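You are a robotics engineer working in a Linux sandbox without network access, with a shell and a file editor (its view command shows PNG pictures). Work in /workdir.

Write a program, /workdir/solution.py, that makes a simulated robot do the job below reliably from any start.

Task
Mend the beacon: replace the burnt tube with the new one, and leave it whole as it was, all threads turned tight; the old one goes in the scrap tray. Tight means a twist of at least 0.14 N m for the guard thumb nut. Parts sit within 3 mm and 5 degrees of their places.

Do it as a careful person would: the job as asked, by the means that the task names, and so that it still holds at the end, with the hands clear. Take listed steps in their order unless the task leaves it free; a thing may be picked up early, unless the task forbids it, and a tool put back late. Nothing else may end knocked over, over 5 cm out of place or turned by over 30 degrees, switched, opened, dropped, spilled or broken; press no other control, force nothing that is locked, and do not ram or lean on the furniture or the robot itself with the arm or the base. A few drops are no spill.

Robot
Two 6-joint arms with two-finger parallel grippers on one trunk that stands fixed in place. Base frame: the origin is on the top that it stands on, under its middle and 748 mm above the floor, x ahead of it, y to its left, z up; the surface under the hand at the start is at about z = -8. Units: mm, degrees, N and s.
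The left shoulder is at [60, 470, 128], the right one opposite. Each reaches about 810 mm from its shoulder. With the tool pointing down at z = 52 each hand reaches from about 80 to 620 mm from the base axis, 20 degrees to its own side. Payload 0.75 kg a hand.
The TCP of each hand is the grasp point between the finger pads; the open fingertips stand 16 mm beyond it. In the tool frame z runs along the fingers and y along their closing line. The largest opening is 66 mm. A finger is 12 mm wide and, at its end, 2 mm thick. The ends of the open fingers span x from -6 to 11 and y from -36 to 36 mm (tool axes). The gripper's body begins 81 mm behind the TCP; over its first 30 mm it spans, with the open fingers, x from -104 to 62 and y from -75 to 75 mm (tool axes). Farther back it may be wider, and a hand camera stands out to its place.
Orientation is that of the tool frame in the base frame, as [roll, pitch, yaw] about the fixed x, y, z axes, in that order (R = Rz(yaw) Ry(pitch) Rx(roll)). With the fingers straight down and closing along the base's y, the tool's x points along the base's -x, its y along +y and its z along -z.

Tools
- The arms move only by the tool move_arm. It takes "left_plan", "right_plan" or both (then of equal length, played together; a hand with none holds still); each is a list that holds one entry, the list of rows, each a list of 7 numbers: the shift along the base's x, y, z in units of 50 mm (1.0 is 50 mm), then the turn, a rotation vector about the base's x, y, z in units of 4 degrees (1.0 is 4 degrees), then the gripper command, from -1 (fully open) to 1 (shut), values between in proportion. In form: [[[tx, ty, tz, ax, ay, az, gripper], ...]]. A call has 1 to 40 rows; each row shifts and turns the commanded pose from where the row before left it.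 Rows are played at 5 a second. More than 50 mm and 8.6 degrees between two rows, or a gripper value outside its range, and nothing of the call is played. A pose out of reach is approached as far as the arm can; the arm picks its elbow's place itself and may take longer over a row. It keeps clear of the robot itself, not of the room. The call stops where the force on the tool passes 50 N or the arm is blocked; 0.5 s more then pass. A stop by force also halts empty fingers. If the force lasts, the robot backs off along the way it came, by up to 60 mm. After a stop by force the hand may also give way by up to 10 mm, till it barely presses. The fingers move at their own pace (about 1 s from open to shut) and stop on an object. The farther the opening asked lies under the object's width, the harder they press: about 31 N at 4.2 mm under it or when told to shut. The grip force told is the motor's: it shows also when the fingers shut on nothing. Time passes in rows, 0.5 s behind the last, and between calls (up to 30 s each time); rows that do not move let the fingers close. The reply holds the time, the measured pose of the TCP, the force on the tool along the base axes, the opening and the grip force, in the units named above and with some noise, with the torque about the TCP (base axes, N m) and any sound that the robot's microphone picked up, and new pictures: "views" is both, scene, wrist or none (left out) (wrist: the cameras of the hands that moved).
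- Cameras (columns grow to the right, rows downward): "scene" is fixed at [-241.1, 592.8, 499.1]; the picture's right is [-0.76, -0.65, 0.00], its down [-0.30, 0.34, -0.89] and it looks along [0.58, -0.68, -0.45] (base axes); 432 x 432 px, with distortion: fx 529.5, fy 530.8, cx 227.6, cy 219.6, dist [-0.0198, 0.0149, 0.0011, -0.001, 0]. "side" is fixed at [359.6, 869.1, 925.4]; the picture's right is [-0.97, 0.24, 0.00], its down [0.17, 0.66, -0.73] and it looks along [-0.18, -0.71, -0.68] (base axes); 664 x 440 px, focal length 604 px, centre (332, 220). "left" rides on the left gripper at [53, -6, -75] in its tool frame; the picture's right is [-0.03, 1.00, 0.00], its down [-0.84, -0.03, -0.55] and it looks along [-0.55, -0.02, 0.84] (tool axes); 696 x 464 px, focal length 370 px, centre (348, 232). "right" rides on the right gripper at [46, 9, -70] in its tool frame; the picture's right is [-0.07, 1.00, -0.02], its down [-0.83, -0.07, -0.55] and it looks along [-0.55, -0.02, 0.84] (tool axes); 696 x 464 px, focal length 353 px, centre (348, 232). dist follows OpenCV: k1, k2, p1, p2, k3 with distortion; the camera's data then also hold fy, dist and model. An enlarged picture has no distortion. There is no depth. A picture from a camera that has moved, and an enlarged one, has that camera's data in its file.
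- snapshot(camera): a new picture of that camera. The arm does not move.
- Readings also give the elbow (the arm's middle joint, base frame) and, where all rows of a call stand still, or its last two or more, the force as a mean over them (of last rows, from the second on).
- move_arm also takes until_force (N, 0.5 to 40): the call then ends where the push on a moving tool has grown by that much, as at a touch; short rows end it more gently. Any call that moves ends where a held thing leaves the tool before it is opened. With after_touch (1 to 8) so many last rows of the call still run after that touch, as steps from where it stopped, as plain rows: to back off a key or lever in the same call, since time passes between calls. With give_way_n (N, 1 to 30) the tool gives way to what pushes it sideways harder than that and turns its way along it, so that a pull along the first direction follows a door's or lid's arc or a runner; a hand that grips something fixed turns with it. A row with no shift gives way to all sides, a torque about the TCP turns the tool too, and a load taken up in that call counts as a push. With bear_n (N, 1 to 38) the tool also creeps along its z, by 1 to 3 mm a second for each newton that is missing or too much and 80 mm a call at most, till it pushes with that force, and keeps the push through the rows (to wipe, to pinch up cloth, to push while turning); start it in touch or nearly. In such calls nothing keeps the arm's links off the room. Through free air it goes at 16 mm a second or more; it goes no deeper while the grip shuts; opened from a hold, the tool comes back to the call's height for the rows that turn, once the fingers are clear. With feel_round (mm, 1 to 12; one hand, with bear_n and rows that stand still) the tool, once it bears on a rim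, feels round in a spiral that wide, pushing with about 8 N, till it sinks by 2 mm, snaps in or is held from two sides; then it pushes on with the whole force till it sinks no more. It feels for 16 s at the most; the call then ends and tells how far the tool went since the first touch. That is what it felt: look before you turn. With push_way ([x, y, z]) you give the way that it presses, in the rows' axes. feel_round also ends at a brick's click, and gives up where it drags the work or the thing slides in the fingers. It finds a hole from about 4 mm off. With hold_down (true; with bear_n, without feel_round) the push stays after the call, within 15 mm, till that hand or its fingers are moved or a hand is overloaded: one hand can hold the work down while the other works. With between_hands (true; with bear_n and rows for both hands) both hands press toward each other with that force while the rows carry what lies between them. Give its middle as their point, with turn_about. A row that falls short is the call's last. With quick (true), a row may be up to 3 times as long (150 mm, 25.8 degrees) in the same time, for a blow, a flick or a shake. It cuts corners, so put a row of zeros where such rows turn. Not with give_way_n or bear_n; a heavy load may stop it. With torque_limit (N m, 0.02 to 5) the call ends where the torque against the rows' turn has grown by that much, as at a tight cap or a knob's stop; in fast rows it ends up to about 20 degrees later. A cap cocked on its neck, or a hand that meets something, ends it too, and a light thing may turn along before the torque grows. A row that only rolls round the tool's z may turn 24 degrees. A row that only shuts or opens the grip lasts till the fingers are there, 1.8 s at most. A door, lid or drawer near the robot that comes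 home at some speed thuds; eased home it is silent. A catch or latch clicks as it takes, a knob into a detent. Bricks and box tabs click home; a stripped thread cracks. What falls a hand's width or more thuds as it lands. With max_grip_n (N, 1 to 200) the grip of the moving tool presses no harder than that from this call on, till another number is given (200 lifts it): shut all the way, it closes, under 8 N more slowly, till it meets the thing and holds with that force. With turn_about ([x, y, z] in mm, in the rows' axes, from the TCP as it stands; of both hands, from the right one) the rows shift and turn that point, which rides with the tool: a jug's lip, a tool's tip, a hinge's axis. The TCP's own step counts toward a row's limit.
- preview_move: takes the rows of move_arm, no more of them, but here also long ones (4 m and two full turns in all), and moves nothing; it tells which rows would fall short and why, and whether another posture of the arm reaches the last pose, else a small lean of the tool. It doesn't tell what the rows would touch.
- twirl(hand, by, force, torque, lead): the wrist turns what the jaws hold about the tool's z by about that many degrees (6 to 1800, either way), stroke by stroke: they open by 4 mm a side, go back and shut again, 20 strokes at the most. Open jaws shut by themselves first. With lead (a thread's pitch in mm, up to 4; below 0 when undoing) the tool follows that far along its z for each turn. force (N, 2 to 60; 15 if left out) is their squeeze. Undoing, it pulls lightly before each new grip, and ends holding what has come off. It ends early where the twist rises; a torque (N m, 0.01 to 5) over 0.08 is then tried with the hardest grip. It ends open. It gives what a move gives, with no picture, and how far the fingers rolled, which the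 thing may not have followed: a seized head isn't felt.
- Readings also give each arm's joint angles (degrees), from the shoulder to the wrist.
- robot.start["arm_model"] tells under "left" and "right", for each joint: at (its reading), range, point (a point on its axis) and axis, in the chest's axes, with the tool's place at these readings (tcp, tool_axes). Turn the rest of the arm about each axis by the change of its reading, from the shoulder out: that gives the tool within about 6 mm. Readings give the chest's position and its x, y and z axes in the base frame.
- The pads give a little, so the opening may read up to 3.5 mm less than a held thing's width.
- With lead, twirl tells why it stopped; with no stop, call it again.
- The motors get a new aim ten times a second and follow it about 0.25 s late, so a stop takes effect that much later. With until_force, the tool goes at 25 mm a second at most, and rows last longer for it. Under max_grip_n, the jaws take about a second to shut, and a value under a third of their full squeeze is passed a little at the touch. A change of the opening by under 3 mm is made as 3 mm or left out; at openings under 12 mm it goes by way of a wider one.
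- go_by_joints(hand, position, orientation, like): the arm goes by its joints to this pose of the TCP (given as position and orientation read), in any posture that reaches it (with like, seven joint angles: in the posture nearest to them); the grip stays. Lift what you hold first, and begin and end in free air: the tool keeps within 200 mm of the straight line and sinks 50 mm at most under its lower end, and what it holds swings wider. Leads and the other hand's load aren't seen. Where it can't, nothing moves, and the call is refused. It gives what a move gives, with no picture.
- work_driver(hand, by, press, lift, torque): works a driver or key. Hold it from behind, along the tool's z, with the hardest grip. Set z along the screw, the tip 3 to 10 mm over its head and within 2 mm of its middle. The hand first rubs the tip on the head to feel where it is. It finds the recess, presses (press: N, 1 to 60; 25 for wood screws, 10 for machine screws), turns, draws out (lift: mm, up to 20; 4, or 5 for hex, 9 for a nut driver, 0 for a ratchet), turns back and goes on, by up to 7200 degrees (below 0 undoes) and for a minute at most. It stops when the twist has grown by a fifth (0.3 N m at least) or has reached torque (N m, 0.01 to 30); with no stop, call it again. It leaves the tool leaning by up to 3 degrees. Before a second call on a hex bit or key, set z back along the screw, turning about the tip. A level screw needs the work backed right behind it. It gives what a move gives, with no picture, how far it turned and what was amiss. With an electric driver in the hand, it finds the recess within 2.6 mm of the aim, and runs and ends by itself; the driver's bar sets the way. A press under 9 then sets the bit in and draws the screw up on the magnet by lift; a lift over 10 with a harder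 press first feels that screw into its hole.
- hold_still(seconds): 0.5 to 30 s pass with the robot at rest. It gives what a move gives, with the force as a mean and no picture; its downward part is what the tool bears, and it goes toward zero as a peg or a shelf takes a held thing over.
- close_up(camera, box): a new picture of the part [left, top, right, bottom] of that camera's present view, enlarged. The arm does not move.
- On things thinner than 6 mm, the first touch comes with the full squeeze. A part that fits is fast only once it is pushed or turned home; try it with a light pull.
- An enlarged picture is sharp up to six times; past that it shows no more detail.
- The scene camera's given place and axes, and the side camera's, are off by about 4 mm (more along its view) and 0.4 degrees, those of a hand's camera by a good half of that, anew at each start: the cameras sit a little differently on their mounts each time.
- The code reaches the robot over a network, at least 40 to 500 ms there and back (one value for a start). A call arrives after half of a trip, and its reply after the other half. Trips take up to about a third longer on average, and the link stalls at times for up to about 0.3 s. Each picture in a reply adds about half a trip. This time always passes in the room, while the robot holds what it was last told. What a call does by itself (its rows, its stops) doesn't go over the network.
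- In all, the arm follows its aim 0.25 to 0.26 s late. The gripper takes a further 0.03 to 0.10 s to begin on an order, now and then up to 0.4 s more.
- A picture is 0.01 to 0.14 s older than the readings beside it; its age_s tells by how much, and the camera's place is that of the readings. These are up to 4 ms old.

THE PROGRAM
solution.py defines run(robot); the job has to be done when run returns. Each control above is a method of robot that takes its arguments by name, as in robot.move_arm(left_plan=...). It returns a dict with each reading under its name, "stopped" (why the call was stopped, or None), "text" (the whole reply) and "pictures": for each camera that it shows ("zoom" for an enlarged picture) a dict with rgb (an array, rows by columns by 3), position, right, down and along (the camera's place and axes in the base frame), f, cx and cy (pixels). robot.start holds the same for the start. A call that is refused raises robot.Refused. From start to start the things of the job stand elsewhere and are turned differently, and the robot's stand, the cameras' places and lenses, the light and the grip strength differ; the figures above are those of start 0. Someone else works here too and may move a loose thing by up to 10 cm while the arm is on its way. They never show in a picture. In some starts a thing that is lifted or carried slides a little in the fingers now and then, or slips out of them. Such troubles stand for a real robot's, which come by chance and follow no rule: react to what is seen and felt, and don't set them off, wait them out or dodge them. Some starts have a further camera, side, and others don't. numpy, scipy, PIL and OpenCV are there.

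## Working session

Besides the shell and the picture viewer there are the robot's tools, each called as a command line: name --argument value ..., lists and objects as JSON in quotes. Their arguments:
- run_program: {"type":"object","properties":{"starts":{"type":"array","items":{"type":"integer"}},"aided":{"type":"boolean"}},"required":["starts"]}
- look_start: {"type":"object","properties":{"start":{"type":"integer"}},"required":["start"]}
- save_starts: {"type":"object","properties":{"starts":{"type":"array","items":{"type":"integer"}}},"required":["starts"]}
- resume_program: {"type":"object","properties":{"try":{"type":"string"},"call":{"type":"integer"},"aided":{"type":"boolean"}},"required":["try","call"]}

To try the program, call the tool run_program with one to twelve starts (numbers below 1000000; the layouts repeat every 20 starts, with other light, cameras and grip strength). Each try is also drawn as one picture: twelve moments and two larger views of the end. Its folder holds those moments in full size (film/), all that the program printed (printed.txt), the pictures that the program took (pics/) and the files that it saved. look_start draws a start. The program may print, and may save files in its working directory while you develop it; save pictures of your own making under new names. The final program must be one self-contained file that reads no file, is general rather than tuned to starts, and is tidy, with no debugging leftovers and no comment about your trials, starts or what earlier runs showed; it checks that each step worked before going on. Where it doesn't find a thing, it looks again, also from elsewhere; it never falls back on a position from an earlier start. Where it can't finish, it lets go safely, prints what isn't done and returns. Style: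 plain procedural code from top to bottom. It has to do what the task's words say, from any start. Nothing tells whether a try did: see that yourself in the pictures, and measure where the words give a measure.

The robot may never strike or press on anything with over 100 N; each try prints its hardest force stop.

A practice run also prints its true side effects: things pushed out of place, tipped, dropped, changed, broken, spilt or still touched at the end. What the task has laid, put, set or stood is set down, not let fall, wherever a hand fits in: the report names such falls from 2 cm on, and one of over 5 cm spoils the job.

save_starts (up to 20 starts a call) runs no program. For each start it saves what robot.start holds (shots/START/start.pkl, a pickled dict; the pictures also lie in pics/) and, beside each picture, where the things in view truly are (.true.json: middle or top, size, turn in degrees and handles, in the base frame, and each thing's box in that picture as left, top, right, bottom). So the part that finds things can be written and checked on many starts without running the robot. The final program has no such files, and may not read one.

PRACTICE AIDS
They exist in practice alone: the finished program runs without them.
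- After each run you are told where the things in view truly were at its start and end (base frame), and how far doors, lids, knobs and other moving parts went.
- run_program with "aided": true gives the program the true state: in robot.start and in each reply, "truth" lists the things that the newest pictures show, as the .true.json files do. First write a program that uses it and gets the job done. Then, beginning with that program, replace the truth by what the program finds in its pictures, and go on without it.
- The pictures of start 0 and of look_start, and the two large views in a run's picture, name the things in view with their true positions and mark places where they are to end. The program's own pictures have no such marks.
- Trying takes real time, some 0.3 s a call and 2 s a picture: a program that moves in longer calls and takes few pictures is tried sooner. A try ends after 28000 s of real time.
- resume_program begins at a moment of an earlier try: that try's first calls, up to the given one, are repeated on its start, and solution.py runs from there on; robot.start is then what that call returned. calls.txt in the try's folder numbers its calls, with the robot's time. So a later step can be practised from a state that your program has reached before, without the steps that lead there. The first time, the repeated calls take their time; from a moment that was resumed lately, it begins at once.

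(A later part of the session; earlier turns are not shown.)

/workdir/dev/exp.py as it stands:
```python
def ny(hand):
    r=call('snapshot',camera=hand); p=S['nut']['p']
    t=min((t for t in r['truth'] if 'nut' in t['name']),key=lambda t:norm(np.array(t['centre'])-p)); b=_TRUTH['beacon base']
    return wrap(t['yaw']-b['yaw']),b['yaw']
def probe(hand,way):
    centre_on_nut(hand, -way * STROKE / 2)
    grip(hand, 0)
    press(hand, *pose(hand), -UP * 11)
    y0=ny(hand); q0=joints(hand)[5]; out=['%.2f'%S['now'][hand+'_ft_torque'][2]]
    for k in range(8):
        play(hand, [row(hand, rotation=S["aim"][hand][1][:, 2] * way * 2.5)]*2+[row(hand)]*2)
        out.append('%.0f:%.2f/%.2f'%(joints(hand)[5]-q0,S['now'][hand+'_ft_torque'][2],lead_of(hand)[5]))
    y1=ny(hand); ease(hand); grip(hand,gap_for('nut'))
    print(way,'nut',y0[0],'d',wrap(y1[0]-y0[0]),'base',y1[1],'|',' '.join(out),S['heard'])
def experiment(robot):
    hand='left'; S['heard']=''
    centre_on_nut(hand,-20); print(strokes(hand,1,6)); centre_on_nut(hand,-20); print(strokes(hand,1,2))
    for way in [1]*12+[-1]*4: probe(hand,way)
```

```bash
cd /workdir; cat src/p5* | tail -c +28780; cat src/p6* src/p7* src/p8*
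```

```text
orm(miss(hand, p, R)[:2]) < 8


def seat(hand, kind, x):
    """Lower the part in the hand onto the beacon, past all that it could catch on."""
    approach_base(hand, *pose_to_put(hand, seated(kind, x)))
    S["heard"] = ""
    for catch, past in np.array(CATCHES[kind]) * S["size"]:
        for aside in [0, 0, *hoop(1, 0, count=4), *hoop(2, 0, count=6)]:
            if sink(hand, *line_up(hand, kind, catch, x, aside), past):
                break
            ease(hand)
            rise(hand, 10, 7)
        else:
            return False
    if kind == "tube":
        push_home(hand)
    return True


def put_on(hand, name, x=0, grasp=pose_to_take):
    """Fetch a part and set it in its seat, until it is seen to sit there."""
    kind = name.split()[-1]
    known = kind != "tube"
    for _ in range(7):
        if not known and kind == "tube":
            ready_tube()
        elif not known:
            stand_up(hand, name)
        known = False
        try:
            if not take(hand, name, grasp):
                continue
            if not seat(hand, kind, x):
                put_aside(hand)
                continue
            S["things"][name] = carried(hand)
            let_go(hand, S["things"][name])
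        except Slipped:
            rise(hand, 30)
        set_fitted(S["fitted"] + [(kind, x)])
        t = sight_on_beacon(hand, kind, x, grasp)
        if t:
            S["things"][name], known = t, True
            off = t["p"] - seated(kind, x)["p"]
            if norm(off[:2]) < 3 and off[2] < (9 if kind == "nut" else 2.8) and tilt(t["R"]) < 5:
                del S["things"][name]
                return
        set_fitted(S["fitted"][:-1])
    raise RuntimeError(f"the {name} could not be put in its seat")


# -------------------------------------------------------------- thumb nuts

STROKE = 40  # as far as the fingers can turn beside the guard
THREAD = 5.2  # how far a nut rises from tight to free
FIRM = 0.14 + 0.12 + 0.14  # N m: the twist asked, the wrist's friction and a margin
NUTS = {"first nut": STUDS[0], "second nut": STUDS[1]}


def nut_pose(nut):
    """The hand's pose on a nut, leaning a little away from the guard."""
    outward = heading(nut["R"][:, 0] * S["stud"])
    R = leaning(4.5, outward) @ down(outward + S["camera side"])
    return to_world(nut, UP * (GRIPS["nut"][0] + 4)) - R @ [0.3, 0, 12], R


def choose_stance(x):
    """Choose the hand for the nut at x, and whether its camera is to be outside or over the guard."""
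    heights, efforts = height_map(but=["base"]), {}
    for side in (0, 180):
        S.update({"stud": x, "camera side": side})
        p, R = nut_pose(seated("nut", x))
        poses = [(p + UP * 50, R), (p, R @ yawed(25)), (p, R @ yawed(-25))]
        for hand in HANDS:
            wound = max(0, abs(joints_for(hand, p, R)[5]) + 25 - JOINT_HIGH[5])
            efforts[hand, side] = 3 * (hand != S["main"]) + side / 45 + wound + sum(
                hardship(hand, heights, *pair, 30) for pair in poses)
    hand, S["camera side"] = min(efforts, key=efforts.get)
    return hand


def sight_nut(hand):
    """See where the nut is on its stud now. The base's place follows it."""
    view, base = look(hand), S["base"]
    nut = search(view, [dict(S["nut"], R=base["R"])], [15, 15, 0], [3, 3, 1.5, 0, 0, 0])
    if nut["match"] < 0.45:
        raise Slipped
    stud = np.array([S["stud"], 0, 0])
    block = dict(base, p=np.r_[nut["p"][:2], base["p"][2]], shape=([solid(BLOCK["points"] - stud)], []))
    cage = dict(base, shape=([lathe([(39, 0), (39, 75)])], []))
    block = search(view, spun(block, range(-18, 19, 3)), [0, 0, 0], [0.7, 0.7, 0.7, 0, 0, 3], [nut, cage])
    R = block["R"] if block["match"] > 0.4 else base["R"]
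    S["base"] = S["things"]["base"] = dict(base, p=np.r_[nut["p"][:2], base["p"][2]] - R @ stud * S["size"], R=R)
    S["nut"] = dict(nut, R=R)


def reach_nut(hand, nut):
    """Bring the fingers down from over the guard to either side of a nut, and feel its width."""
    take_turn(hand, gap_for("nut"))
    S["nut"] = dict(nut, R=S["base"]["R"])
    p, R = nut_pose(S["nut"])
    move(hand, p + UP * 60 + unit((p - S["base"]["p"]) * [1, 1, 0]) * 8, R)
    settle(hand, p + UP * 20, R, 2, 3)
    sight_nut(hand)
    if lower(hand, *nut_pose(S["nut"]), 7) > 3:
        raise Slipped
    grip(hand, 0)
    if not holds(hand, "nut"):
        raise Slipped
    S["light grip"] = opening(hand) - 0.6
    grip(hand, gap_for("nut"))


def centre_on_nut(hand, roll):
    """Centre the open fingers on the nut, rolled."""
    take_turn(hand, gap_for("nut"))
    sight_nut(hand)
    p, R = nut_pose(S["nut"])
    settle(hand, p, R @ yawed(roll), 1.2, 3)
    ease(hand)


def strokes(hand, way, count):
    """Quick strokes, so lightly gripped that the fingers slip before they would turn the base."""
    half = S["aim"][hand][1][:, 2] * way * STROKE / 2
    there = [row(hand, rotation=half * share, width=S["light grip"]) for share in (1, 1, 0)]
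    back = [row(hand, rotation=-half * share) for share in (1, 1, 0)]
    stopped = play(hand, (there + back) * count, max_grip_n=200, quick=True, torque_limit=0.1)
    if stopped:
        centre_on_nut(hand, -way * STROKE / 2)
    return stopped


def spin(hand, way):
    """Turn the nut on (way 1) or off (way -1) until it gets no farther; give how far it has come in all."""
    heights, progress, stopped = S["nut heights"], [], ""
    centre_on_nut(hand, -way * STROKE / 2)  # heights compare well only when seen from one side
    place = S["base"]["p"]
    for _ in range(40):
        centre_on_nut(hand, -way * STROKE / 2)
        heights.append(S["nut"]["p"][2])
        gone = way * (heights[0] - heights[-1])
        progress += [gone] * (not stopped)
        span = 2 if gone > THREAD - 0.8 else 4
        stalled = len(progress) > span and gone - progress[-1 - span] < 0.2 * span
        drags_base = way > 0 and gone > THREAD - 1.7 and norm(S["base"]["p"] - place) > 4
        if "torque" in stopped or stalled or drags_base:
            break
        place = S["base"]["p"]
        stopped = strokes(hand, way, 6)
    return gone


def wrench(hand, way, torque=0.6, start=-STROKE / 2, angle=STROKE):
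    """One slow stroke, bearing down so that the base stays put; give the twist read at its end, infinite at a stop."""
    centre_on_nut(hand, way * start)
    grip(hand, 0)
    press(hand, *pose(hand), -UP * 11)
    step = S["aim"][hand][1][:, 2] * way * 2.5
    stopped = play(hand, [row(hand, rotation=step)] * round(angle / 2.5), torque_limit=torque)
    twist = np.inf if "torque" in stopped else way * S["now"][hand + "_ft_torque"][2]
    if not stopped:
        ease(hand)
    grip(hand, gap_for("nut"))
    return twist


def tighten(hand):
    """Wrench a nut that has begun to resist until it keeps a firm twist, drags the base or lets the fingers slip."""
    before, twists = S["base"]["R"], [0]
    for start in (-STROKE / 2, 0) * 4:  # in one half of a stroke the fingers merely ride down the knurls
        twists.append(wrench(hand, 1, start=start, angle=STROKE / 2))
        sight_nut(hand)
        if min(twists[-2:]) > FIRM or norm(turn_vector(S["base"]["R"] @ before.T)) > 6:
            break


def base_stayed(view, rise):
    """Tell that the base has not come up with the nut."""
    base, held, x = S["base"], [carried(view["hand"])], S["stud"]
    tipped = base["R"] @ turn([0, -np.sign(x) * np.degrees(rise / 140), 0])
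    lifted = dict(base, p=base["p"] + UP * rise * 80 / 140, R=tipped)
    return search(view, spun(base, (-4, 0, 4)), [6, 6, 0], [3, 3, 0.3, 0, 0, 3], held)["match"] > max(
        0.35, search(view, [lifted], [6, 6, 0], [3, 3, 0.3, 0.3, 0.3, 3], held)["match"])


def lift_nut(hand, name):
    """Try with a light pull whether the nut comes off."""
    for way, count in ((1, 1), (-1, 2)):  # a turn back frees a nut that binds at the thread's end
        centre_on_nut(hand, -way * STROKE / 2)
        strokes(hand, way, count)
    centre_on_nut(hand, 0)
    grip(hand, 0, GRIPS["nut"][2])
    begin_hold(hand, name, S["nut"])
    p, R = pose(hand)
    if lower(hand, p + UP * 16, R, 4, UP) < 2 and base_stayed(look(hand), 16):
        return True
    lower(hand, p, R)
    ease(hand)
    del S["held"][hand]
    return False


def turn_off(hand, name, nut):
    """Unscrew a nut until it rises no more and lift it off; tell whether that worked."""
    reach_nut(hand, nut)
    set_fitted([part for part in S["fitted"] if part != ("nut", S["stud"])])
    risen = 0
    for attempt in range(6):
        if risen < 2.2:
            wrench(hand, -1)
        risen = spin(hand, -1)
        if risen < 2.2 and attempt < 2:
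            S["light grip"] -= 0.4
        elif lift_nut(hand, name):
            return True
    let_go(hand, S["nut"])
    return False


def turn_tight(hand, nut):
    """Run a nut down its thread and tighten it; tell whether it is down and tight."""
    reach_nut(hand, nut)
    for _ in range(6):
        run_down = spin(hand, 1) > THREAD - 1.7
        stiff = any(wrench(hand, 1, torque) > FIRM for torque in (0.24, 0.24, 0.24, 0.2, 0.17, 0.17))
        if stiff and run_down:
            tighten(hand)
            break
        if stiff:  # it is cocked
            wrench(hand, -1)
            wrench(hand, -1)
        S["light grip"] -= 0.4
    let_go(hand, S["nut"])
    return stiff and run_down


def unscrew(name):
    S["nut heights"] = []
    take_off(choose_stance(NUTS[name]), name, NUTS[name], nut_pose, turn_off)


def screw_on(name):
    x = NUTS[name]
    for _ in range(4):
        hand = choose_stance(x)
        if name in S["things"]:
            put_on(hand, name, x, nut_pose)
            S["nut heights"] = []
        nut = sight_on_beacon(hand, "nut", x, nut_pose)
        try:
            if not nut:
                set_fitted(S["fitted"][:-1])
                S["things"][name] = resting("nut", seated("nut", x)["p"])[0][0]
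            elif turn_tight(hand, nut):
                return
        except Slipped:
            let_go(hand, S["nut"])
    raise RuntimeError(f"the {name} could not be turned tight")

# --------------------------------------------------------------- the tubes

def ready_tube():
    """Have the new tube stand, and look at it from all sides until its stripe shows."""
    hand = S["main"]
    for offset in (0, 20, -20):
        t = stand_up(hand, "new tube")
        for yaw in heading(SHOULDER[hand] - t["p"]) + offset + np.array([0, 70, 140, -70, -140]):
            R = down(yaw)
            places = [t["p"] + UP * 115 + R[:, 0] * out for out in (75, 45, 15)]
            travel(hand, min(places, key=lambda p: hardship(hand, height_map(), p, R)), R)
            view = look(hand)
            seen = see(view, t)
            if seen and by_stripe(view, seen):
                S["things"]["new tube"] = by_stripe(view, seen)
                return
    raise RuntimeError("the new tube's stripe was not found")


def pulling_pose(hand, towards):
    """The left hand astride the burnt tube or the right one on it, leaning towards a heading."""
    if hand == "left":
        R = down(towards + 180, -50)
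        return S["base"]["p"] + yawed(towards)[:, 0] * 8 + UP * 3 - R @ [-1.7, 0, 16], R
    R = down(towards + 180, -42)
    return to_world(S["base"], UP * 11.5) - R @ (TIP - [0, 0, 3.5]), R


def plan_pull():
    """The headings towards which the two hands lean, nearly opposite to one another."""
    heights, costs = height_map(but=["base", "burnt tube"]), {}
    for hand in HANDS:
        for towards in range(-180, 180, 5):
            p, R = pulling_pose(hand, towards)
            q = joints_for(hand, p, R)
            off_axis = abs(wrap(2 * (towards - heading(S["base"]["R"][:, 0])))) / 2
            away = p + UP * 45 + yawed(towards)[:, 0] * (45 if hand == "right" else 10)
            costs[hand, towards] = (hardship(hand, heights, p, R, 56) + hardship(hand, heights, away, R, 56)
                                    + 6 * abs(np.sin(np.radians(q[3:5])).prod())
                                    + 15 * (hand == "left" and 26 < off_axis < 68))  # a finger would meet a stud
    pairs = [(a, wrap(a + apart)) for a in range(-180, 180, 5) for apart in range(155, 206, 5)]
    best = min(pairs, key=lambda ab: costs["left", ab[0]] + costs["right", ab[1]] - abs(wrap(ab[0] - ab[1])) / 15)
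    return dict(zip(HANDS, best))


def keep_clear(p, R, width):
    """Keep tall things from being parked where a hand will be."""
    points = hand_points(p, R, width)
    ceiling = np.full(GRID.shape[:2], 999.0)
    np.minimum.at(ceiling, tuple(cells(points).T), points[:, 2] - table_height())
    S["ceiling"] = np.minimum(S["ceiling"], ndimage.minimum_filter(ceiling, 9))


def bear_down(p, R):
    for force in (9, 18, 26):
        press("left", p + UP * min(6, miss("left", p, R)[2]), R, -UP * force)


def bear_on_base(towards):
    """Hold the base down with the left hand."""
    take_turn("left", 62 * S["size"])
    approach_base("left", *pulling_pose("left", towards), body(S["things"]["burnt tube"])[:, 2].max())
    p, R = pulling_pose("left", towards)
    settle("left", p + UP * 25, R, 2, 3)
    follow_base(look("left"), [S["things"]["burnt tube"]])
    p, R = pulling_pose("left", towards)
    lower("left", p - UP * 3, R)
    bear_down(p, R)
    return pose("left")


def grip_burnt_tube(towards):
    """Take the burnt tube with the right hand, at whatever height it has been drawn to."""
    p, R = pulling_pose("right", towards)
    grip("right", gap_for("tube"))
    travel("right", p - R[:, 2] * 60 + UP * 45, R)
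    for distance in (45, 18):
        settle("right", p - R[:, 2] * distance, R, 2, 3)
        view, others = look("right"), [fingers(*pose("left"), opening("left"))]
        follow_base(view, others + [S["things"]["burnt tube"]])
        t = best_match(fit([view], raised(seated("tube"), by), [1, 1, 1, 1, 1, 0], others) for by in (0, 3, 6, 9))
        S["things"]["burnt tube"] = t if t["match"] > 0.45 else seated("tube")
        p = pulling_pose("right", towards)[0] + S["things"]["burnt tube"]["p"] - S["base"]["p"]
    lower("right", p, R, 5, R[:, 2])
    grip("right", 0)
    return pose("right")


def tug(hold, touch, back):
    """Tug at the burnt tube from wherever it has got to, harder when it has not given; tell whether it came."""
    force, risen = 4, 0
    for _ in range(40):
        if not holds("right", "tube"):
            break
        stopped = press("right", *pose("right"), (UP + 0.2 * back) * force, 25)
        before, risen = risen, miss("right", *hold)[2] - miss("left", *touch)[2]
        ease("right")
        if risen > 16 or stopped and "pop" in S["heard"]:
            break
        if stopped:
            bear_down(*touch)
        force = min(34, force + 3 * (risen - before < 0.6)) - 6 * bool(stopped)
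    return "pop" in S["heard"] or risen > 16 and holds("right", "tube")


def pull_tube():
    """One hand holds the base down while the other pulls the burnt tube; tell whether it is out of its socket."""
    towards = plan_pull()
    S["heard"] = ""
    touch = bear_on_base(towards["left"])
    hold = grip_burnt_tube(towards["right"])
    back = yawed(towards["right"])[:, 0]
    out = tug(hold, touch, back)
    if not out:
        grip("right", 46)
    move("right", hold[0] + UP * (60 if out else 45) + back * 45, hold[1])
    ease("left")
    move("left", touch[0] + UP * 70 - back * 15, touch[1])
    go_home("left")
    if out:
        begin_hold("right", "burnt tube", S["things"]["burnt tube"], hold)
    return out or not sight_on_beacon(S["main"], "tube", 0, pose_to_take)


def scrap_tube():
    """Pull the burnt tube and lay it in the tray, until the tray's floor shows it."""
    S["things"]["burnt tube"] = seated("tube")
    set_fitted([])
    if not any(pull_tube() for _ in range(4)):
        raise RuntimeError("the burnt tube could not be pulled")
    for _ in range(5):
        try:
            if "right" not in S["held"]:
                find("right", "burnt tube")
                if not pick_up("burnt tube", ["right"]):
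                    continue
            measure_hold("right", find_tray("right")[-1])
            set_down("right", place_in_tray("right"))
        except Slipped:
            rise("right", 30)
        take_turn("right", 66)
        if tray_filled(find_tray("right")):
            S["things"].pop("burnt tube", None)
            return
    raise RuntimeError("the burnt tube is not in the tray")


def find_tray(hand):
    """Look at the tray, past either side of what the hand holds, until most of it has shown; give the views."""
    last = target = S["things"]["tray"]["p"]
    views = []
    for aside in (0, 0.42, -0.42, 0.42, -0.42, 0.42, -0.42)[hand in S["held"]:]:
        poses = outlooks(hand, target, 360, aside)
        travel(hand, *poses[len(views) // 2 % len(poses)])
        views.append(look(hand))
        tray = sight_tray(views, last)
        if tray["match"] > 0.8:
            break
        target = tray["p"] if tray["match"] > 0.15 else last
    if tray["match"] < 0.45:
        raise RuntimeError("the scrap tray was not found")
    S["things"]["tray"] = tray
    return views


def tray_filled(views):
    """Tell whether something lies on the tray's floor: it is not red and, unlike glare, it has edges."""
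    floor, signs = to_world(S["things"]["tray"], box(range(-50, 51, 2), range(-34, 35, 2), (16,))), []
    for view in views:
        pixels = project(view, floor[~hidden(view["fingers"], floor, view["C"], 4)])
        pixels = pixels[in_view(view, pixels)]
        signs.append(np.c_[sample(redness(view), pixels) < 0.5, norm(sample(edge_field(view), pixels)) > 0.3])
    signs = np.vstack(signs)
    return signs.sum(0).min() > 0.04 * len(signs)


def place_in_tray(hand):
    """How the hand can rest the tube that it holds on the tray's floor."""
    heights, back = height_map(but=["tray"]), -S["held"][hand]["R"][2]
    angle, height = min(RESTS["tube"], key=lambda rest: abs(rest[0] - np.degrees(np.arccos(back[2]))))
    places = []
    for towards in range(0, 360, 15):
        place = S["things"]["tray"]["p"] + yawed(towards) @ [15, 0, height * S["size"] + 4]
        places.append(thing("tube", place, leaning(-angle, towards) @ yawed(towards - heading(back))))

    def effort(t):
        p, R = pose_to_put(hand, t)
        swing = abs(joints_for(hand, p, R) - joints(hand))[3:].sum()
        return hardship(hand, heights, p, R, 40) + strain(hand, p + UP * 60, R) + swing / 200

    return min(places, key=effort)


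def by_stripe(view, t):
    """The tube, turned so that its -y is at its red stripe; None if the view does not show that."""
    outward = hoop(1, 0, count=120)
    points = to_world(t, 11.84 * outward + UP * np.array([8, 11, 14])[:, None, None])
    pixels = project(view, points)
    visible = outward @ unit(to_local(t, view["C"]) * [1, 1, 0]) > 0.45
    visible &= in_view(view, pixels[1]) & ~hidden(view["fingers"], points[1], view["C"], 0.7)
    if visible.sum() < 12:
        return None
    red = sample(hues(view), pixels)[:, visible, 0].mean(0)
    red = np.maximum(red - np.median(red) - 0.25, 0)
    if red.sum() < 0.6:
        return None
    return dict(t, R=t["R"] @ yawed(heading(red @ outward[visible]) + 90))


def push_home(hand):
    """Push the tube into its socket until it snaps in; if it binds, let it right itself and grip it anew."""
    for _ in range(3):
        grip(hand, 0)
        for force in range(8, 41, 4):
            snapped = "snap" in S["heard"]
            p, R = pose_to_put(hand, seated("tube"))
            if press(hand, p + UP * miss(hand, p, R)[2], R, -UP * force) or snapped:
                break
        ease(hand)
        measure_hold(hand, look(hand))
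        t = dict(seated("tube"), p=carried(hand)["p"])
        if "snap" in S["heard"] or t["p"][2] < S["base"]["p"][2] + 1:
            return
        del S["held"][hand]
        grip(hand, gap_for("tube"))
        settle(hand, *pose_to_take(t))
        begin_hold(hand, "new tube", t)
    let_go(hand, t)
    raise RuntimeError("the new tube did not snap into its socket")


# ----------------------------------------------------------------- the job

def look_round():
    views = take_bearings()
    tube, tray = sight_tube(views), sight_tray(views)
    if not tube or tray["match"] < 0.45:
        views += survey(60)
        tube, tray = sight_tube(views), sight_tray(views)
    if not tube or tray["match"] < 0.2:
        raise RuntimeError("the new tube or the scrap tray was not found")
    S["things"].update({"new tube": tube, "tray": tray})
    carve(views)
    for hand, towards in plan_pull().items():
        keep_clear(*pulling_pose(hand, towards), 56)


def make_ready(name):
    stand_up(S["main"], name)


def uncover(name):
    take_off(S["main"], name)


def refit(name):
    put_on(S["main"], name)


def job():
    steps = [("find the parts", look_round), ("stand the new tube ready", make_ready, "new tube")]
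    steps += [(f"take off the {name}", unscrew, name) for name in NUTS]
    steps += [(f"take off the {name}", uncover, name) for name in COVERS[::-1]]
    steps += [("put the burnt tube in the tray", scrap_tube)]
    steps += [(f"put on the {name}", refit, name) for name in ("new tube", *COVERS)]
    steps += [(f"turn the {name} tight", screw_on, name) for name in NUTS]
    return steps


def withdraw():
    """Set down whatever is still held and take both hands away."""
    for hand in sorted(HANDS, key=lambda hand: hand not in S["held"]) if "fixed" in S else ():
        try:
            if hand in S["held"]:
                put_aside(hand)
            go_home(hand)
        except (RuntimeError, Slipped, S["robot"].Refused):
            print(f"The {hand} hand could not be put away.")


def work(steps):
    for i, (_, step, *arguments) in enumerate(steps):
        try:
            step(*arguments)
        except (RuntimeError, S["robot"].Refused) as trouble:
            print(f"Stopped: {trouble}. Not done: " + "; ".join(left[0] for left in steps[i:]))
            break
    withdraw()


def run(robot):
    S.clear()
    S.update({"robot": robot, "now": robot.start, "size": 1.0, "things": {}, "held": {}, "heard": "", "failed": [],
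              "table hue": {}, "ceiling": np.full(GRID.shape[:2], 999.0),
              "errors": {hand: np.zeros(15) for hand in HANDS},
              "play": dict.fromkeys(HANDS, PLAY), "width": dict.fromkeys(HANDS, 66),
              "fitted": [(kind, 0) for kind in ("tube", *COVERS)] + [("nut", x) for x in STUDS]})
    S["aim"] = {hand: (read_pose(hand)[0] + UP * 6, down(180)) for hand in HANDS}
    work(job())
```

```bash
cd /workdir; cat dev/wrap.py; cat dev/build.py; cat dev/ed.py; cat dev/lg.py; ls runs | tail -20
```

```text
# ======== development wrapper (not part of the final program)
import pickle as _pk, copy as _cp, traceback as _tb, time as _tm
np.set_printoptions(precision=2, suppress=True, linewidth=200)
_LOG=[]; _VIEWS=[]; _FITS=[]; _STATES={}; _N=[RESUME_AT]; _TRUTH={}
_call0,_look0,_fit0,_search0=call,look,fit,search
def _small(S): return {k:v for k,v in S.items() if k not in('robot','now','views','finger views')}
def _snap(x): return {k:_snap(v) for k,v in x.items()} if isinstance(x,dict) else x
_T0=_tm.time()
def call(control,**k):
    if _tm.time()-_T0>5000 or S["now"]["t"]>4800: raise KeyError('dev time cap')
    _STATES.setdefault(_N[0],_snap(_small(S)))
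    r=_call0(control,**k); _N[0]+=1
    _LOG.append((_N[0],control,k,{a:b for a,b in S['now'].items() if a not in('pictures','arm_model')}))
    if r.get('heard') or r['stopped']: say('  !',r.get('heard',''),(r['stopped'] or '')[:70],[S['now'][h+'_ft_torque'][2] for h in HANDS])
    for t in r.get('truth',[]): _TRUTH[t['name']]=t
    _LOG[-1][3]['lead']=_cp.deepcopy(S.get('play')); _LOG[-1][3]['goal']=_GOAL.pop() if _GOAL else None
    return r
_GOAL=[]; _move0=move
def move(hand,p,R,step=30):
    _GOAL[:]=[(np.array(p,float),R)]; return _move0(hand,p,R,step)
def look(hand):
    v=_look0(hand); v['id']=len(_VIEWS); v['n']=_N[0]
    _VIEWS.append({**{k:x for k,x in v.items() if k!='image'},'png':cv2.imencode('.png',S['now']['pictures'][hand]['rgb'])[1],'width':opening(hand),'truth':S['now'].get('truth')})
    return v
_depth=[0]
def _note(views,t,others):
    if not _depth[0]:
        who=[f.name for f in _tb.extract_stack()[:-2]][-3:]
        for v in views: _FITS.append(dict(view=v.get('id'),n=v.get('n'),kind=t.get('kind'),p=t['p'],R=t['R'],size=t['size'],match=t['match'],who=who,C=v['C'],VR=v['R'],px=project(v,edges(v,t,[*others,v['fingers']])[:,:3]).astype(np.float32)))
def fit(views,t,sigma,others=(),*a,**k):
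    r=_fit0(views,t,sigma,others,*a,**k)
    if a: return r
    pass; _note(views,r,others); return r
def search(view,g,span,sigma,others=(),tries=4):
    _depth[0]+=1
    try: r=_search0(view,g,span,sigma,others,tries)
    finally: _depth[0]-=1
    _note([view],r,others); return r
_OUT=open('say.txt','w')
def say(*a): print('[%d %.0fs]'%(_N[0],S['now']['t']),*a,file=_OUT,flush=True)
def show(h,tag=''):
    r=S['now']; say(tag,pose(h)[0],'F',r[h+'_ft_force'],r[h+'_ft_torque'],'w',r[h+'_width'],r[h+'_grasp_force'],r['stopped'] or '')
def tr(*names):
    r=call('snapshot',camera='scene')
    for t in r.get('truth',[]):
        if not names or any(n in t['name'] for n in names): print('      T',t['name'],t.get('centre'),t['yaw'],t.get('tilt'),t.get('foot_top_z'))
def szoom(p,half=40,cam='scene'):
    c=call('snapshot',camera=cam)['pictures'][cam]; d=np.array(p)-c['position']; u=np.array([d@c['right'],d@c['down']])/(d@c['along'])*c['f']+[c['cx'],c['cy']]
    call('close_up',camera=cam,box=[int(x) for x in(u[0]-half,u[1]-half,u[0]+half,u[1]+half)])
def mark(tag=''):
    _STATES[_N[0]]=_snap(_small(S)); say('MARK',tag)
def _brief(x):
    if isinstance(x,dict) and 'p' in x: return '<%s %s yaw %.1f tilt %.1f m %.2f>'%(x.get('kind'),x['p'].round(1),heading(x['R'][:,0]),tilt(x['R']),x.get('match',-1))
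    if isinstance(x,dict): return '{..}'
    if isinstance(x,np.ndarray): return str(x.round(2)) if x.ndim==1 and x.size<16 else 'A'
    if isinstance(x,(list,tuple)): return '('+' '.join(_brief(y) for y in x[:3])+')'
    if isinstance(x,float): return '%.2f'%x
    return str(x)
def _trace(name,marks):
    f=globals()[name]
    def g(*a,**k):
        if marks: mark(name+_brief(a))
        r=f(*a,**k); say(' '*2+name+_brief(a),'->',_brief(r)); return r
    globals()[name]=g
for _n in TRACE.split():
    if _n.strip('*') in globals(): _trace(_n.strip('*'),_n.endswith('*'))
_run0=globals().get('run')
def run(robot):
    t0=_tm.time()
    try:
        if RESUME_STATE:
            import base64,zlib
            r0=robot.start; _N[0],_,st=min(_pk.loads(zlib.decompress(base64.b64decode(RESUME_STATE))),key=lambda s:norm(np.array(s[1])-[r0['t'],*r0['left_position'],*r0['right_position']]))
            S.update(st); S.setdefault('failed',[]); S['robot']=robot; S['now']=robot.start; S['things']['base']=S['base']
        (globals().get('experiment') or _run0)(robot)
    except Exception as e: say(_tb.format_exc()); print(repr(e)[:200],[f.name for f in _tb.extract_tb(e.__traceback__)][-3:])
    mark('end'); say('real',_tm.time()-t0,'cpu',_tm.process_time())
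    _pk.dump(dict(log=_LOG,views=_VIEWS,fits=_FITS,states=_STATES),open('log.pkl','wb'))
"""build.py [final] | [exp.py] [TRY:CALL[:STATECALL] ...]  (several resume states: the nearest to robot.start is used)"""
import sys,glob,pickle,base64,zlib
a=sys.argv[1:]
src=''.join(open(f).read() for f in sorted(glob.glob('/workdir/src/p*.py')))
if a[:1]!=['final']:
    exp=open(a.pop(0)).read() if a and a[0].endswith('.py') else ''
    sts=[]
    for x in a:
        r,*n=x.split(':'); D=pickle.load(open(f'/workdir/runs/{r}/log.pkl','rb')); st=D['states'][int(n[-1])]
        now=[l for l in D['log'] if l[0]<=int(n[0])][-1][3]
        sts.append((int(n[0]),[now['t'],*now['left_position'],*now['right_position']],pickle.loads(st) if isinstance(st,bytes) else st))
    st=base64.b64encode(zlib.compress(pickle.dumps(sts))).decode() if sts else ''
    src+=f'\nRESUME_AT=0\nRESUME_STATE="{st}"\nTRACE={open("/workdir/dev/trace.txt").read()!r}\n'+exp+open('/workdir/dev/wrap.py').read()
open('/workdir/solution.py','w').write(src.rstrip()+'\n'); compile(src,'solution.py','exec'); print(len(src.split('\n')),'lines')
"""helpers to edit src by function name"""
import re,glob
def _find(name):
    for f in sorted(glob.glob('/workdir/src/p*.py')):
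        s=open(f).read(); m=re.search(r'^def %s\(.*?(?=^\S|\Z)'%name,s.replace('\ndef %s('%name,'\ndef %s('%name),flags=re.S|re.M)
        if m: return f,s,m
    raise KeyError(name)
def put(text,after=None):
    """replace each def in text (or insert it after the previous one / `after`)"""
    for block in re.split(r'\n\n\n(?=def )',text.strip('\n')):
        name=re.match(r'def (\w+)',block)[1]
        try:
            f,s,m=_find(name); tail=m[0][len(m[0].rstrip('\n')):]; s=s[:m.start()]+block+tail+s[m.end():]
        except KeyError:
            f,s,m=_find(after); e=m.start()+len(m[0].rstrip('\n')); s=s[:e]+'\n\n\n'+block+s[e:]
        open(f,'w').write(s); after=name
def drop(*names):
    for name in names:
        f,s,m=_find(name); s=s[:m.start()]+s[m.end():]; open(f,'w').write(s.rstrip('\n')+'\n')
def sub(a,b):
    hits=[f for f in glob.glob('/workdir/src/p*.py') if a in open(f).read()]
    assert len(hits)==1 and open(hits[0]).read().count(a)==1,(a,hits)
    s=open(hits[0]).read(); open(hits[0],'w').write(s.replace(a,b))
"""lg.py RUN from to : per-call poses"""
exec(open('/workdir/dev/lib.py').read())
a=sys.argv[1:]; D=load(a[0]); lo,hi=int(a[1]),int(a[2])
for n,c,k,r in D['log']:
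    if lo<=n<=hi and c!='snapshot':
      S['now']=r
      for h in HANDS:
        if h+'_plan' in k or k.get('hand')==h:
            rows=np.array(k[h+'_plan'][0]) if h+'_plan' in k else np.zeros((1,7)); p,R=pose(h)
            print(n,h[0],'r%d'%len(rows),'d',(rows[:,:3].sum(0)*50).round(1),'tip',(p+R@TIP).round(1),'miss',(p+R@TIP-r['goal'][0]-r['goal'][1]@TIP).round(1) if r.get('goal') else '-','q',joints(h).round(0),'F',r[h+'_ft_force'],'T',r[h+'_ft_torque'][2],'w',r[h+'_width'],r[h+'_grasp_force'],r['stopped'] or '', r['lead'][h].round(1).ravel() if len(a)>3 else '')
045_start52
045_start54
045_start55
045_start56
045_start59
046_start60
046_start61
046_start62
046_start66
046_start67
046_start69
046_start70
046_start72
046_start75
046_start76
046_start77
046_start79
047_start76
048_start62
049_start60
```

```bash
cd /workdir; cat dev/trace.txt; grep -n "MARK screw_on" -A200 runs/046_start77/say.txt | cut -c1-200 | head -150
```

```text
look_round* stand_up* pick_up look_closely find_tray take_off* pull_tube* scrap_tube* put_on* screw_on* turn_tight* turn_off spin sight_on_beacon sink find lift_nut wrench push_home find_base choose_stance
 tug unwedge tighten
77:[789 1324s] MARK screw_on(first nut)
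78-[789 1324s]   choose_stance(60) -> right
79-[789 1324s] MARK put_on(right first nut 60)
80-[832 1379s]   sink(right [ 256.22 -106.52   54.84] A) -> True
81-[839 1390s]   sight_on_beacon(right nut 60) -> <nut [ 255.5 -105.1   38.9] yaw -86.9 tilt 0.4 m 0.88>
82-[839 1390s]   put_on(right first nut 60) -> None
83-[842 1394s]   sight_on_beacon(right nut 60) -> <nut [ 255.8 -105.1   38.8] yaw -87.1 tilt 0.1 m 0.87>
84-[842 1394s] MARK turn_tight(right <nut [ 255.8 -105.1   38.8] yaw -87.1 tilt 0.1 m 0.87>)
85-[883 1493s]   !  stopped in row 3 (right hand): the held thing left the tool; the comma [0.02, 0.0]
86-[911 1578s]   !  stopped in row 9 (right hand): the torque grew by the amount asked; th [0.05, -0.07]
87-[917 1585s]   spin(right 1) -> 6.45
88-[924 1599s]   wrench(right 1 0.24) -> 0.29
89-[932 1611s]   !  stopped in row 5 (right hand): the torque grew by the amount asked; th [0.0, -0.13]
90-[933 1613s]   wrench(right 1 0.24) -> inf
91-[941 1626s]   wrench(right 1) -> 0.23
92-[951 1641s]   wrench(right 1) -> 0.24
93-[962 1656s]   wrench(right 1) -> 0.23
94-[971 1669s]   wrench(right 1) -> 0.30
95-[981 1684s]   wrench(right 1) -> 0.21
96-[990 1697s]   wrench(right 1) -> 0.31
97-[1000 1712s]   wrench(right 1) -> 0.29
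98-[1011 1728s]   wrench(right 1) -> 0.39
99-[1012 1728s]   tighten(right) -> None
100-[1016 1734s]   turn_tight(right <nut [ 255.8 -105.1   38.8] yaw -87.1 tilt 0.1 m 0.87>) -> True
101-[1016 1734s]   screw_on(first nut) -> None
102:[1016 1734s] MARK screw_on(second nut)
103-[1016 1734s]   choose_stance(-60) -> right
104-[1016 1734s] MARK put_on(right second nut -60)
105-[1051 1780s]   sink(right [251.11  19.27  56.38] A) -> False
106-[1094 1844s]   !  stopped in row 2 (right hand): it sank and bears again, or is held fro [-0.01, 0.01]
107-[1095 1844s]   sink(right [251.76  13.08  50.94] A) -> False
108-[1135 1896s]   !  stopped in row 2 (right hand): it sank and bears again, or is held fro [0.0, -0.09]
109-[1136 1896s]   sink(right [247.6    6.07  49.52] A) -> False
110-[1180 1958s]   !  stopped in row 2 (right hand): it sank and bears again, or is held fro [0.01, 0.08]
111-[1181 1958s]   sink(right [244.86   1.77  50.26] A) -> False
112-[1214 2008s]   !  stopped in row 2 (right hand): it sank and bears again, or is held fro [0.04, 0.02]
113-[1215 2008s]   sink(right [240.11  -7.14  49.62] A) -> False
114-[1248 2056s]   !  stopped in row 2 (right hand): it sank and bears again, or is held fro [0.01, 0.04]
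115-[1249 2056s]   sink(right [238.1  -13.84  48.61] A) -> False
116-[1293 2124s]   sink(right [238.42 -19.6   51.14] A) -> False
117-[1339 2183s]   !  stopped in row 2 (right hand): it sank and bears again, or is held fro [-0.01, 0.06]
118-[1340 2183s]   sink(right [232.48 -24.33  50.79] A) -> False
119-[1394 2257s]   !  stopped in row 2 (right hand): it sank and bears again, or is held fro [0.0, -0.08]
120-[1395 2257s]   sink(right [224.51 -31.77  50.94] A) -> False
121-[1437 2322s]   !  stopped in row 2 (right hand): it sank and bears again, or is held fro [-0.06, -0.07]
122-[1438 2322s]   sink(right [221.74 -36.13  50.44] A) -> False
123-[1477 2381s]   !  stopped in row 2 (right hand): it sank and bears again, or is held fro [0.01, -0.06]
124-[1478 2381s]   sink(right [222.44 -38.35  51.51] A) -> False
125-[1512 2435s]   !  stopped in row 2 (right hand): it sank and bears again, or is held fro [0.0, -0.09]
126-[1513 2435s]   sink(right [224.48 -38.51  51.73] A) -> False
127-[1530 2458s] MARK stand_up(right second nut)
128-[1533 2466s]   look_closely(right second nut) -> <nut [  99.7 -128.6   -6.9] yaw -57.3 tilt 0.0 m 0.91>
129-[1533 2466s]   find(right second nut) -> <nut [  99.7 -128.6   -6.9] yaw -57.3 tilt 0.0 m 0.91>
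130-[1533 2466s]   stand_up(right second nut) -> <nut [  99.7 -128.6   -6.9] yaw -57.3 tilt 0.0 m 0.91>
131-[1561 2506s]   sink(right [218.11 -36.26  55.93] A) -> True
132-[1569 2518s]   sight_on_beacon(right nut -60) -> <nut [217.9 -39.9  39.1] yaw -54.3 tilt 0.2 m 0.91>
133-[1569 2518s]   put_on(right second nut -60) -> None
134-[1572 2522s]   sight_on_beacon(right nut -60) -> <nut [218.  -39.7  39.4] yaw -54.4 tilt 0.2 m 0.89>
135-[1572 2522s] MARK turn_tight(right <nut [218.  -39.7  39.4] yaw -54.4 tilt 0.2 m 0.89>)
136-[1643 2739s]   spin(right 1) -> 6.45
137-[1648 2748s]   !  stopped in row 6 (right hand): the torque grew by the amount asked; th [-0.02, -0.09]
138-[1649 2749s]   wrench(right 1 0.24) -> inf
139-[1657 2762s]   wrench(right 1) -> 0.48
140-[1665 2775s]   wrench(right 1) -> 0.27
141-[1676 2791s]   wrench(right 1) -> 0.08
142-[1685 2805s]   wrench(right 1) -> 0.34
143-[1695 2820s]   wrench(right 1) -> 0.33
144-[1703 2832s]   wrench(right 1) -> 0.44
145-[1712 2846s]   wrench(right 1) -> 0.21
146-[1721 2859s]   wrench(right 1) -> 0.59
147-[1722 2859s]   tighten(right) -> None
148-[1726 2865s]   turn_tight(right <nut [218.  -39.7  39.4] yaw -54.4 tilt 0.2 m 0.89>) -> True
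149-[1726 2865s]   screw_on(second nut) -> None
150-[1728 2870s] MARK end
151-[1728 2870s] real 4087.984448194504 cpu 84.642387938
```

```bash
cd /workdir; cat dev/lib.py dev/basemove.py dev/tw.py; python dev/basemove.py 046
```

```text
import glob,pickle,sys,time,json
exec(''.join(open(f).read() for f in sorted(glob.glob('/workdir/src/p*.py'))))
np.set_printoptions(precision=2,suppress=True,linewidth=200)
class V(dict):
    def __missing__(s,k):
        if k=='rgb': return cv2.imdecode(s['png'],1)
        if k=='image': s[k]=cv2.GaussianBlur(s['rgb'].astype(np.float32),(0,0),.8); return s[k]
        raise KeyError(k)
def load(run,at=None):
    D=pickle.load(open(glob.glob(f'/workdir/runs/{run}/log.pkl')[0],'rb'))
    st=D['states'][max(k for k in D['states'] if at is None or k<=at)]; S.clear(); S.update(pickle.loads(st) if isinstance(st,bytes) else st)
    D['views']=[aim_camera(V(v),S['errors'][v['hand']]) for v in D['views']]
    S['now']=[l for l in D['log'] if at is None or l[0]<=max(at,D['log'][0][0])][-1][3]
    return D
def draw(v,Es,k=2,cols=((0,255,0),(255,0,255),(0,255,255))*9):
    im=cv2.resize(v['rgb'],None,fx=k,fy=k,interpolation=cv2.INTER_CUBIC if k>1 else cv2.INTER_AREA)
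    for E,col in zip(Es,cols):
        for u in (E if E.shape[1]==2 else project(v,E[:,:3])):
            if abs(u).max()<5000: cv2.circle(im,tuple(np.round(((u+.5)*k-.5)*16).astype(int)),12 if k>1 else 6,col,-1,cv2.LINE_AA,4)
    return im[:,:,::-1].copy()
def label(im,s): cv2.putText(im,s,(3,14),0,.45,(0,0,0),3); cv2.putText(im,s,(3,14),0,.45,(0,255,255),1); return im
def tile(ims,n,f='/workdir/dev/t.png'):
    ims=list(ims)+[0*ims[0]]*(-len(ims)%n); cv2.imwrite(f,np.vstack([np.hstack(ims[i:i+n]) for i in range(0,len(ims),n)]))
def plot(series,size=(300,300),title=''):
    im=np.full((size[1],size[0],3),255,np.uint8); A=np.vstack([s for s in series if len(s)]); lo,hi=A.min(0),A.max(0); hi=hi+1e-6
    f=lambda p:np.c_[10+(p[:,0]-lo[0])/(hi[0]-lo[0])*(size[0]-20),size[1]-10-(p[:,1]-lo[1])/(hi[1]-lo[1])*(size[1]-40)].astype(np.int32)
    z=f(np.zeros((1,2)))[0]; cv2.line(im,(int(z[0]),0),(int(z[0]),size[1]),(200,200,200)); cv2.line(im,(0,int(z[1])),(size[0],int(z[1])),(200,200,200))
    rg=np.random.RandomState(1)
    for s in series:
        c=tuple(int(x) for x in rg.randint(0,200,3))
        if len(s):
            cv2.polylines(im,[f(s)],False,c,1,cv2.LINE_AA)
            for p in f(s): cv2.circle(im,tuple(int(x) for x in p),2,c,-1)
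    cv2.putText(im,title+' x %.1f..%.1f y %.1f..%.1f'%(lo[0],hi[0],lo[1],hi[1]),(3,14),0,.4,(0,0,0)); return im
"""basemove.py PREFIX: when the base moved"""
exec(open('/workdir/dev/lib.py').read())
import re
for pre in sys.argv[1:]:
  for r in sorted(glob.glob('/workdir/runs/%s*'%pre)):
    D=pickle.load(open(r+'/log.pkl','rb')); last=None; out=[]
    marks=[(int(m[1]),m[2]) for m in re.finditer(r'\[(\d+) \S+ MARK (\w+\(.{0,16})',open(r+'/say.txt').read())]
    for n,c,k,rep in D['log']:
        if c!='snapshot': continue
        for t in rep.get('truth') or []:
            if t['name']=='beacon base':
                x=np.r_[t['centre'][:2],t['yaw']]
                if last is not None and (norm((x-last[1])[:2])>7 or abs(wrap(x[2]-last[1][2]))>7): out.append('%d-%d %s %s'%(last[0],n,wrap(x-last[1]).astype(int),[m for a,m in marks if a<n][-1][:14]))
                last=n,x
    print(r.split('/')[-1],'; '.join(out))
"""tw.py RUNPREFIX: twist about the tool axis at the end of each finishing stroke"""
exec(open('/workdir/dev/lib.py').read())
for r in sorted(glob.glob('/workdir/runs/%s_*'%sys.argv[1])):
    D=load(r.split('/')[-1]); out=[];last=0
    adv=[x.split('/')[0] for l in open(r+'/printed.txt') if l.startswith('T ') for x in l.split() if '/' in x]
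    for i,(n,c,k,now) in enumerate(D['log']):
        if k.get('torque_limit')==0.6:
            h=[h for h in HANDS if h+'_plan' in k][0]
            if len(k[h+'_plan'][0])==16: continue
            R=Rotation.from_euler('xyz',now[h+'_orientation'],degrees=True).as_matrix()
            if n-last>20: out.append('\n   |')
            last=n
            pre=D['log'][i-1][3]
            out.append('%s/%.2f(w%.1f>%.1f)'%(adv.pop(0) if adv else '?',-np.array(now[h+'_ft_torque'])@R[:,2],pre[h+'_width'],now[h+'_width']))
    print(r.split('start')[1],' '.join(out))
046_start60 
046_start61 
046_start62 
046_start66 915-919 [ 26   5 -25] turn_tight(rig; 930-939 [-9 14  5] turn_tight(rig; 1036-1040 [-14   8 -17] turn_tight(lef
046_start67 
046_start69 
046_start70 
046_start72 
046_start75 
046_start76 
046_start77 1140-1181 [-2 -7  2] put_on(right s; 1219-1249 [-1 -7  2] put_on(right s
046_start79 229-237 [-11   7 -10] take_off(left 
```

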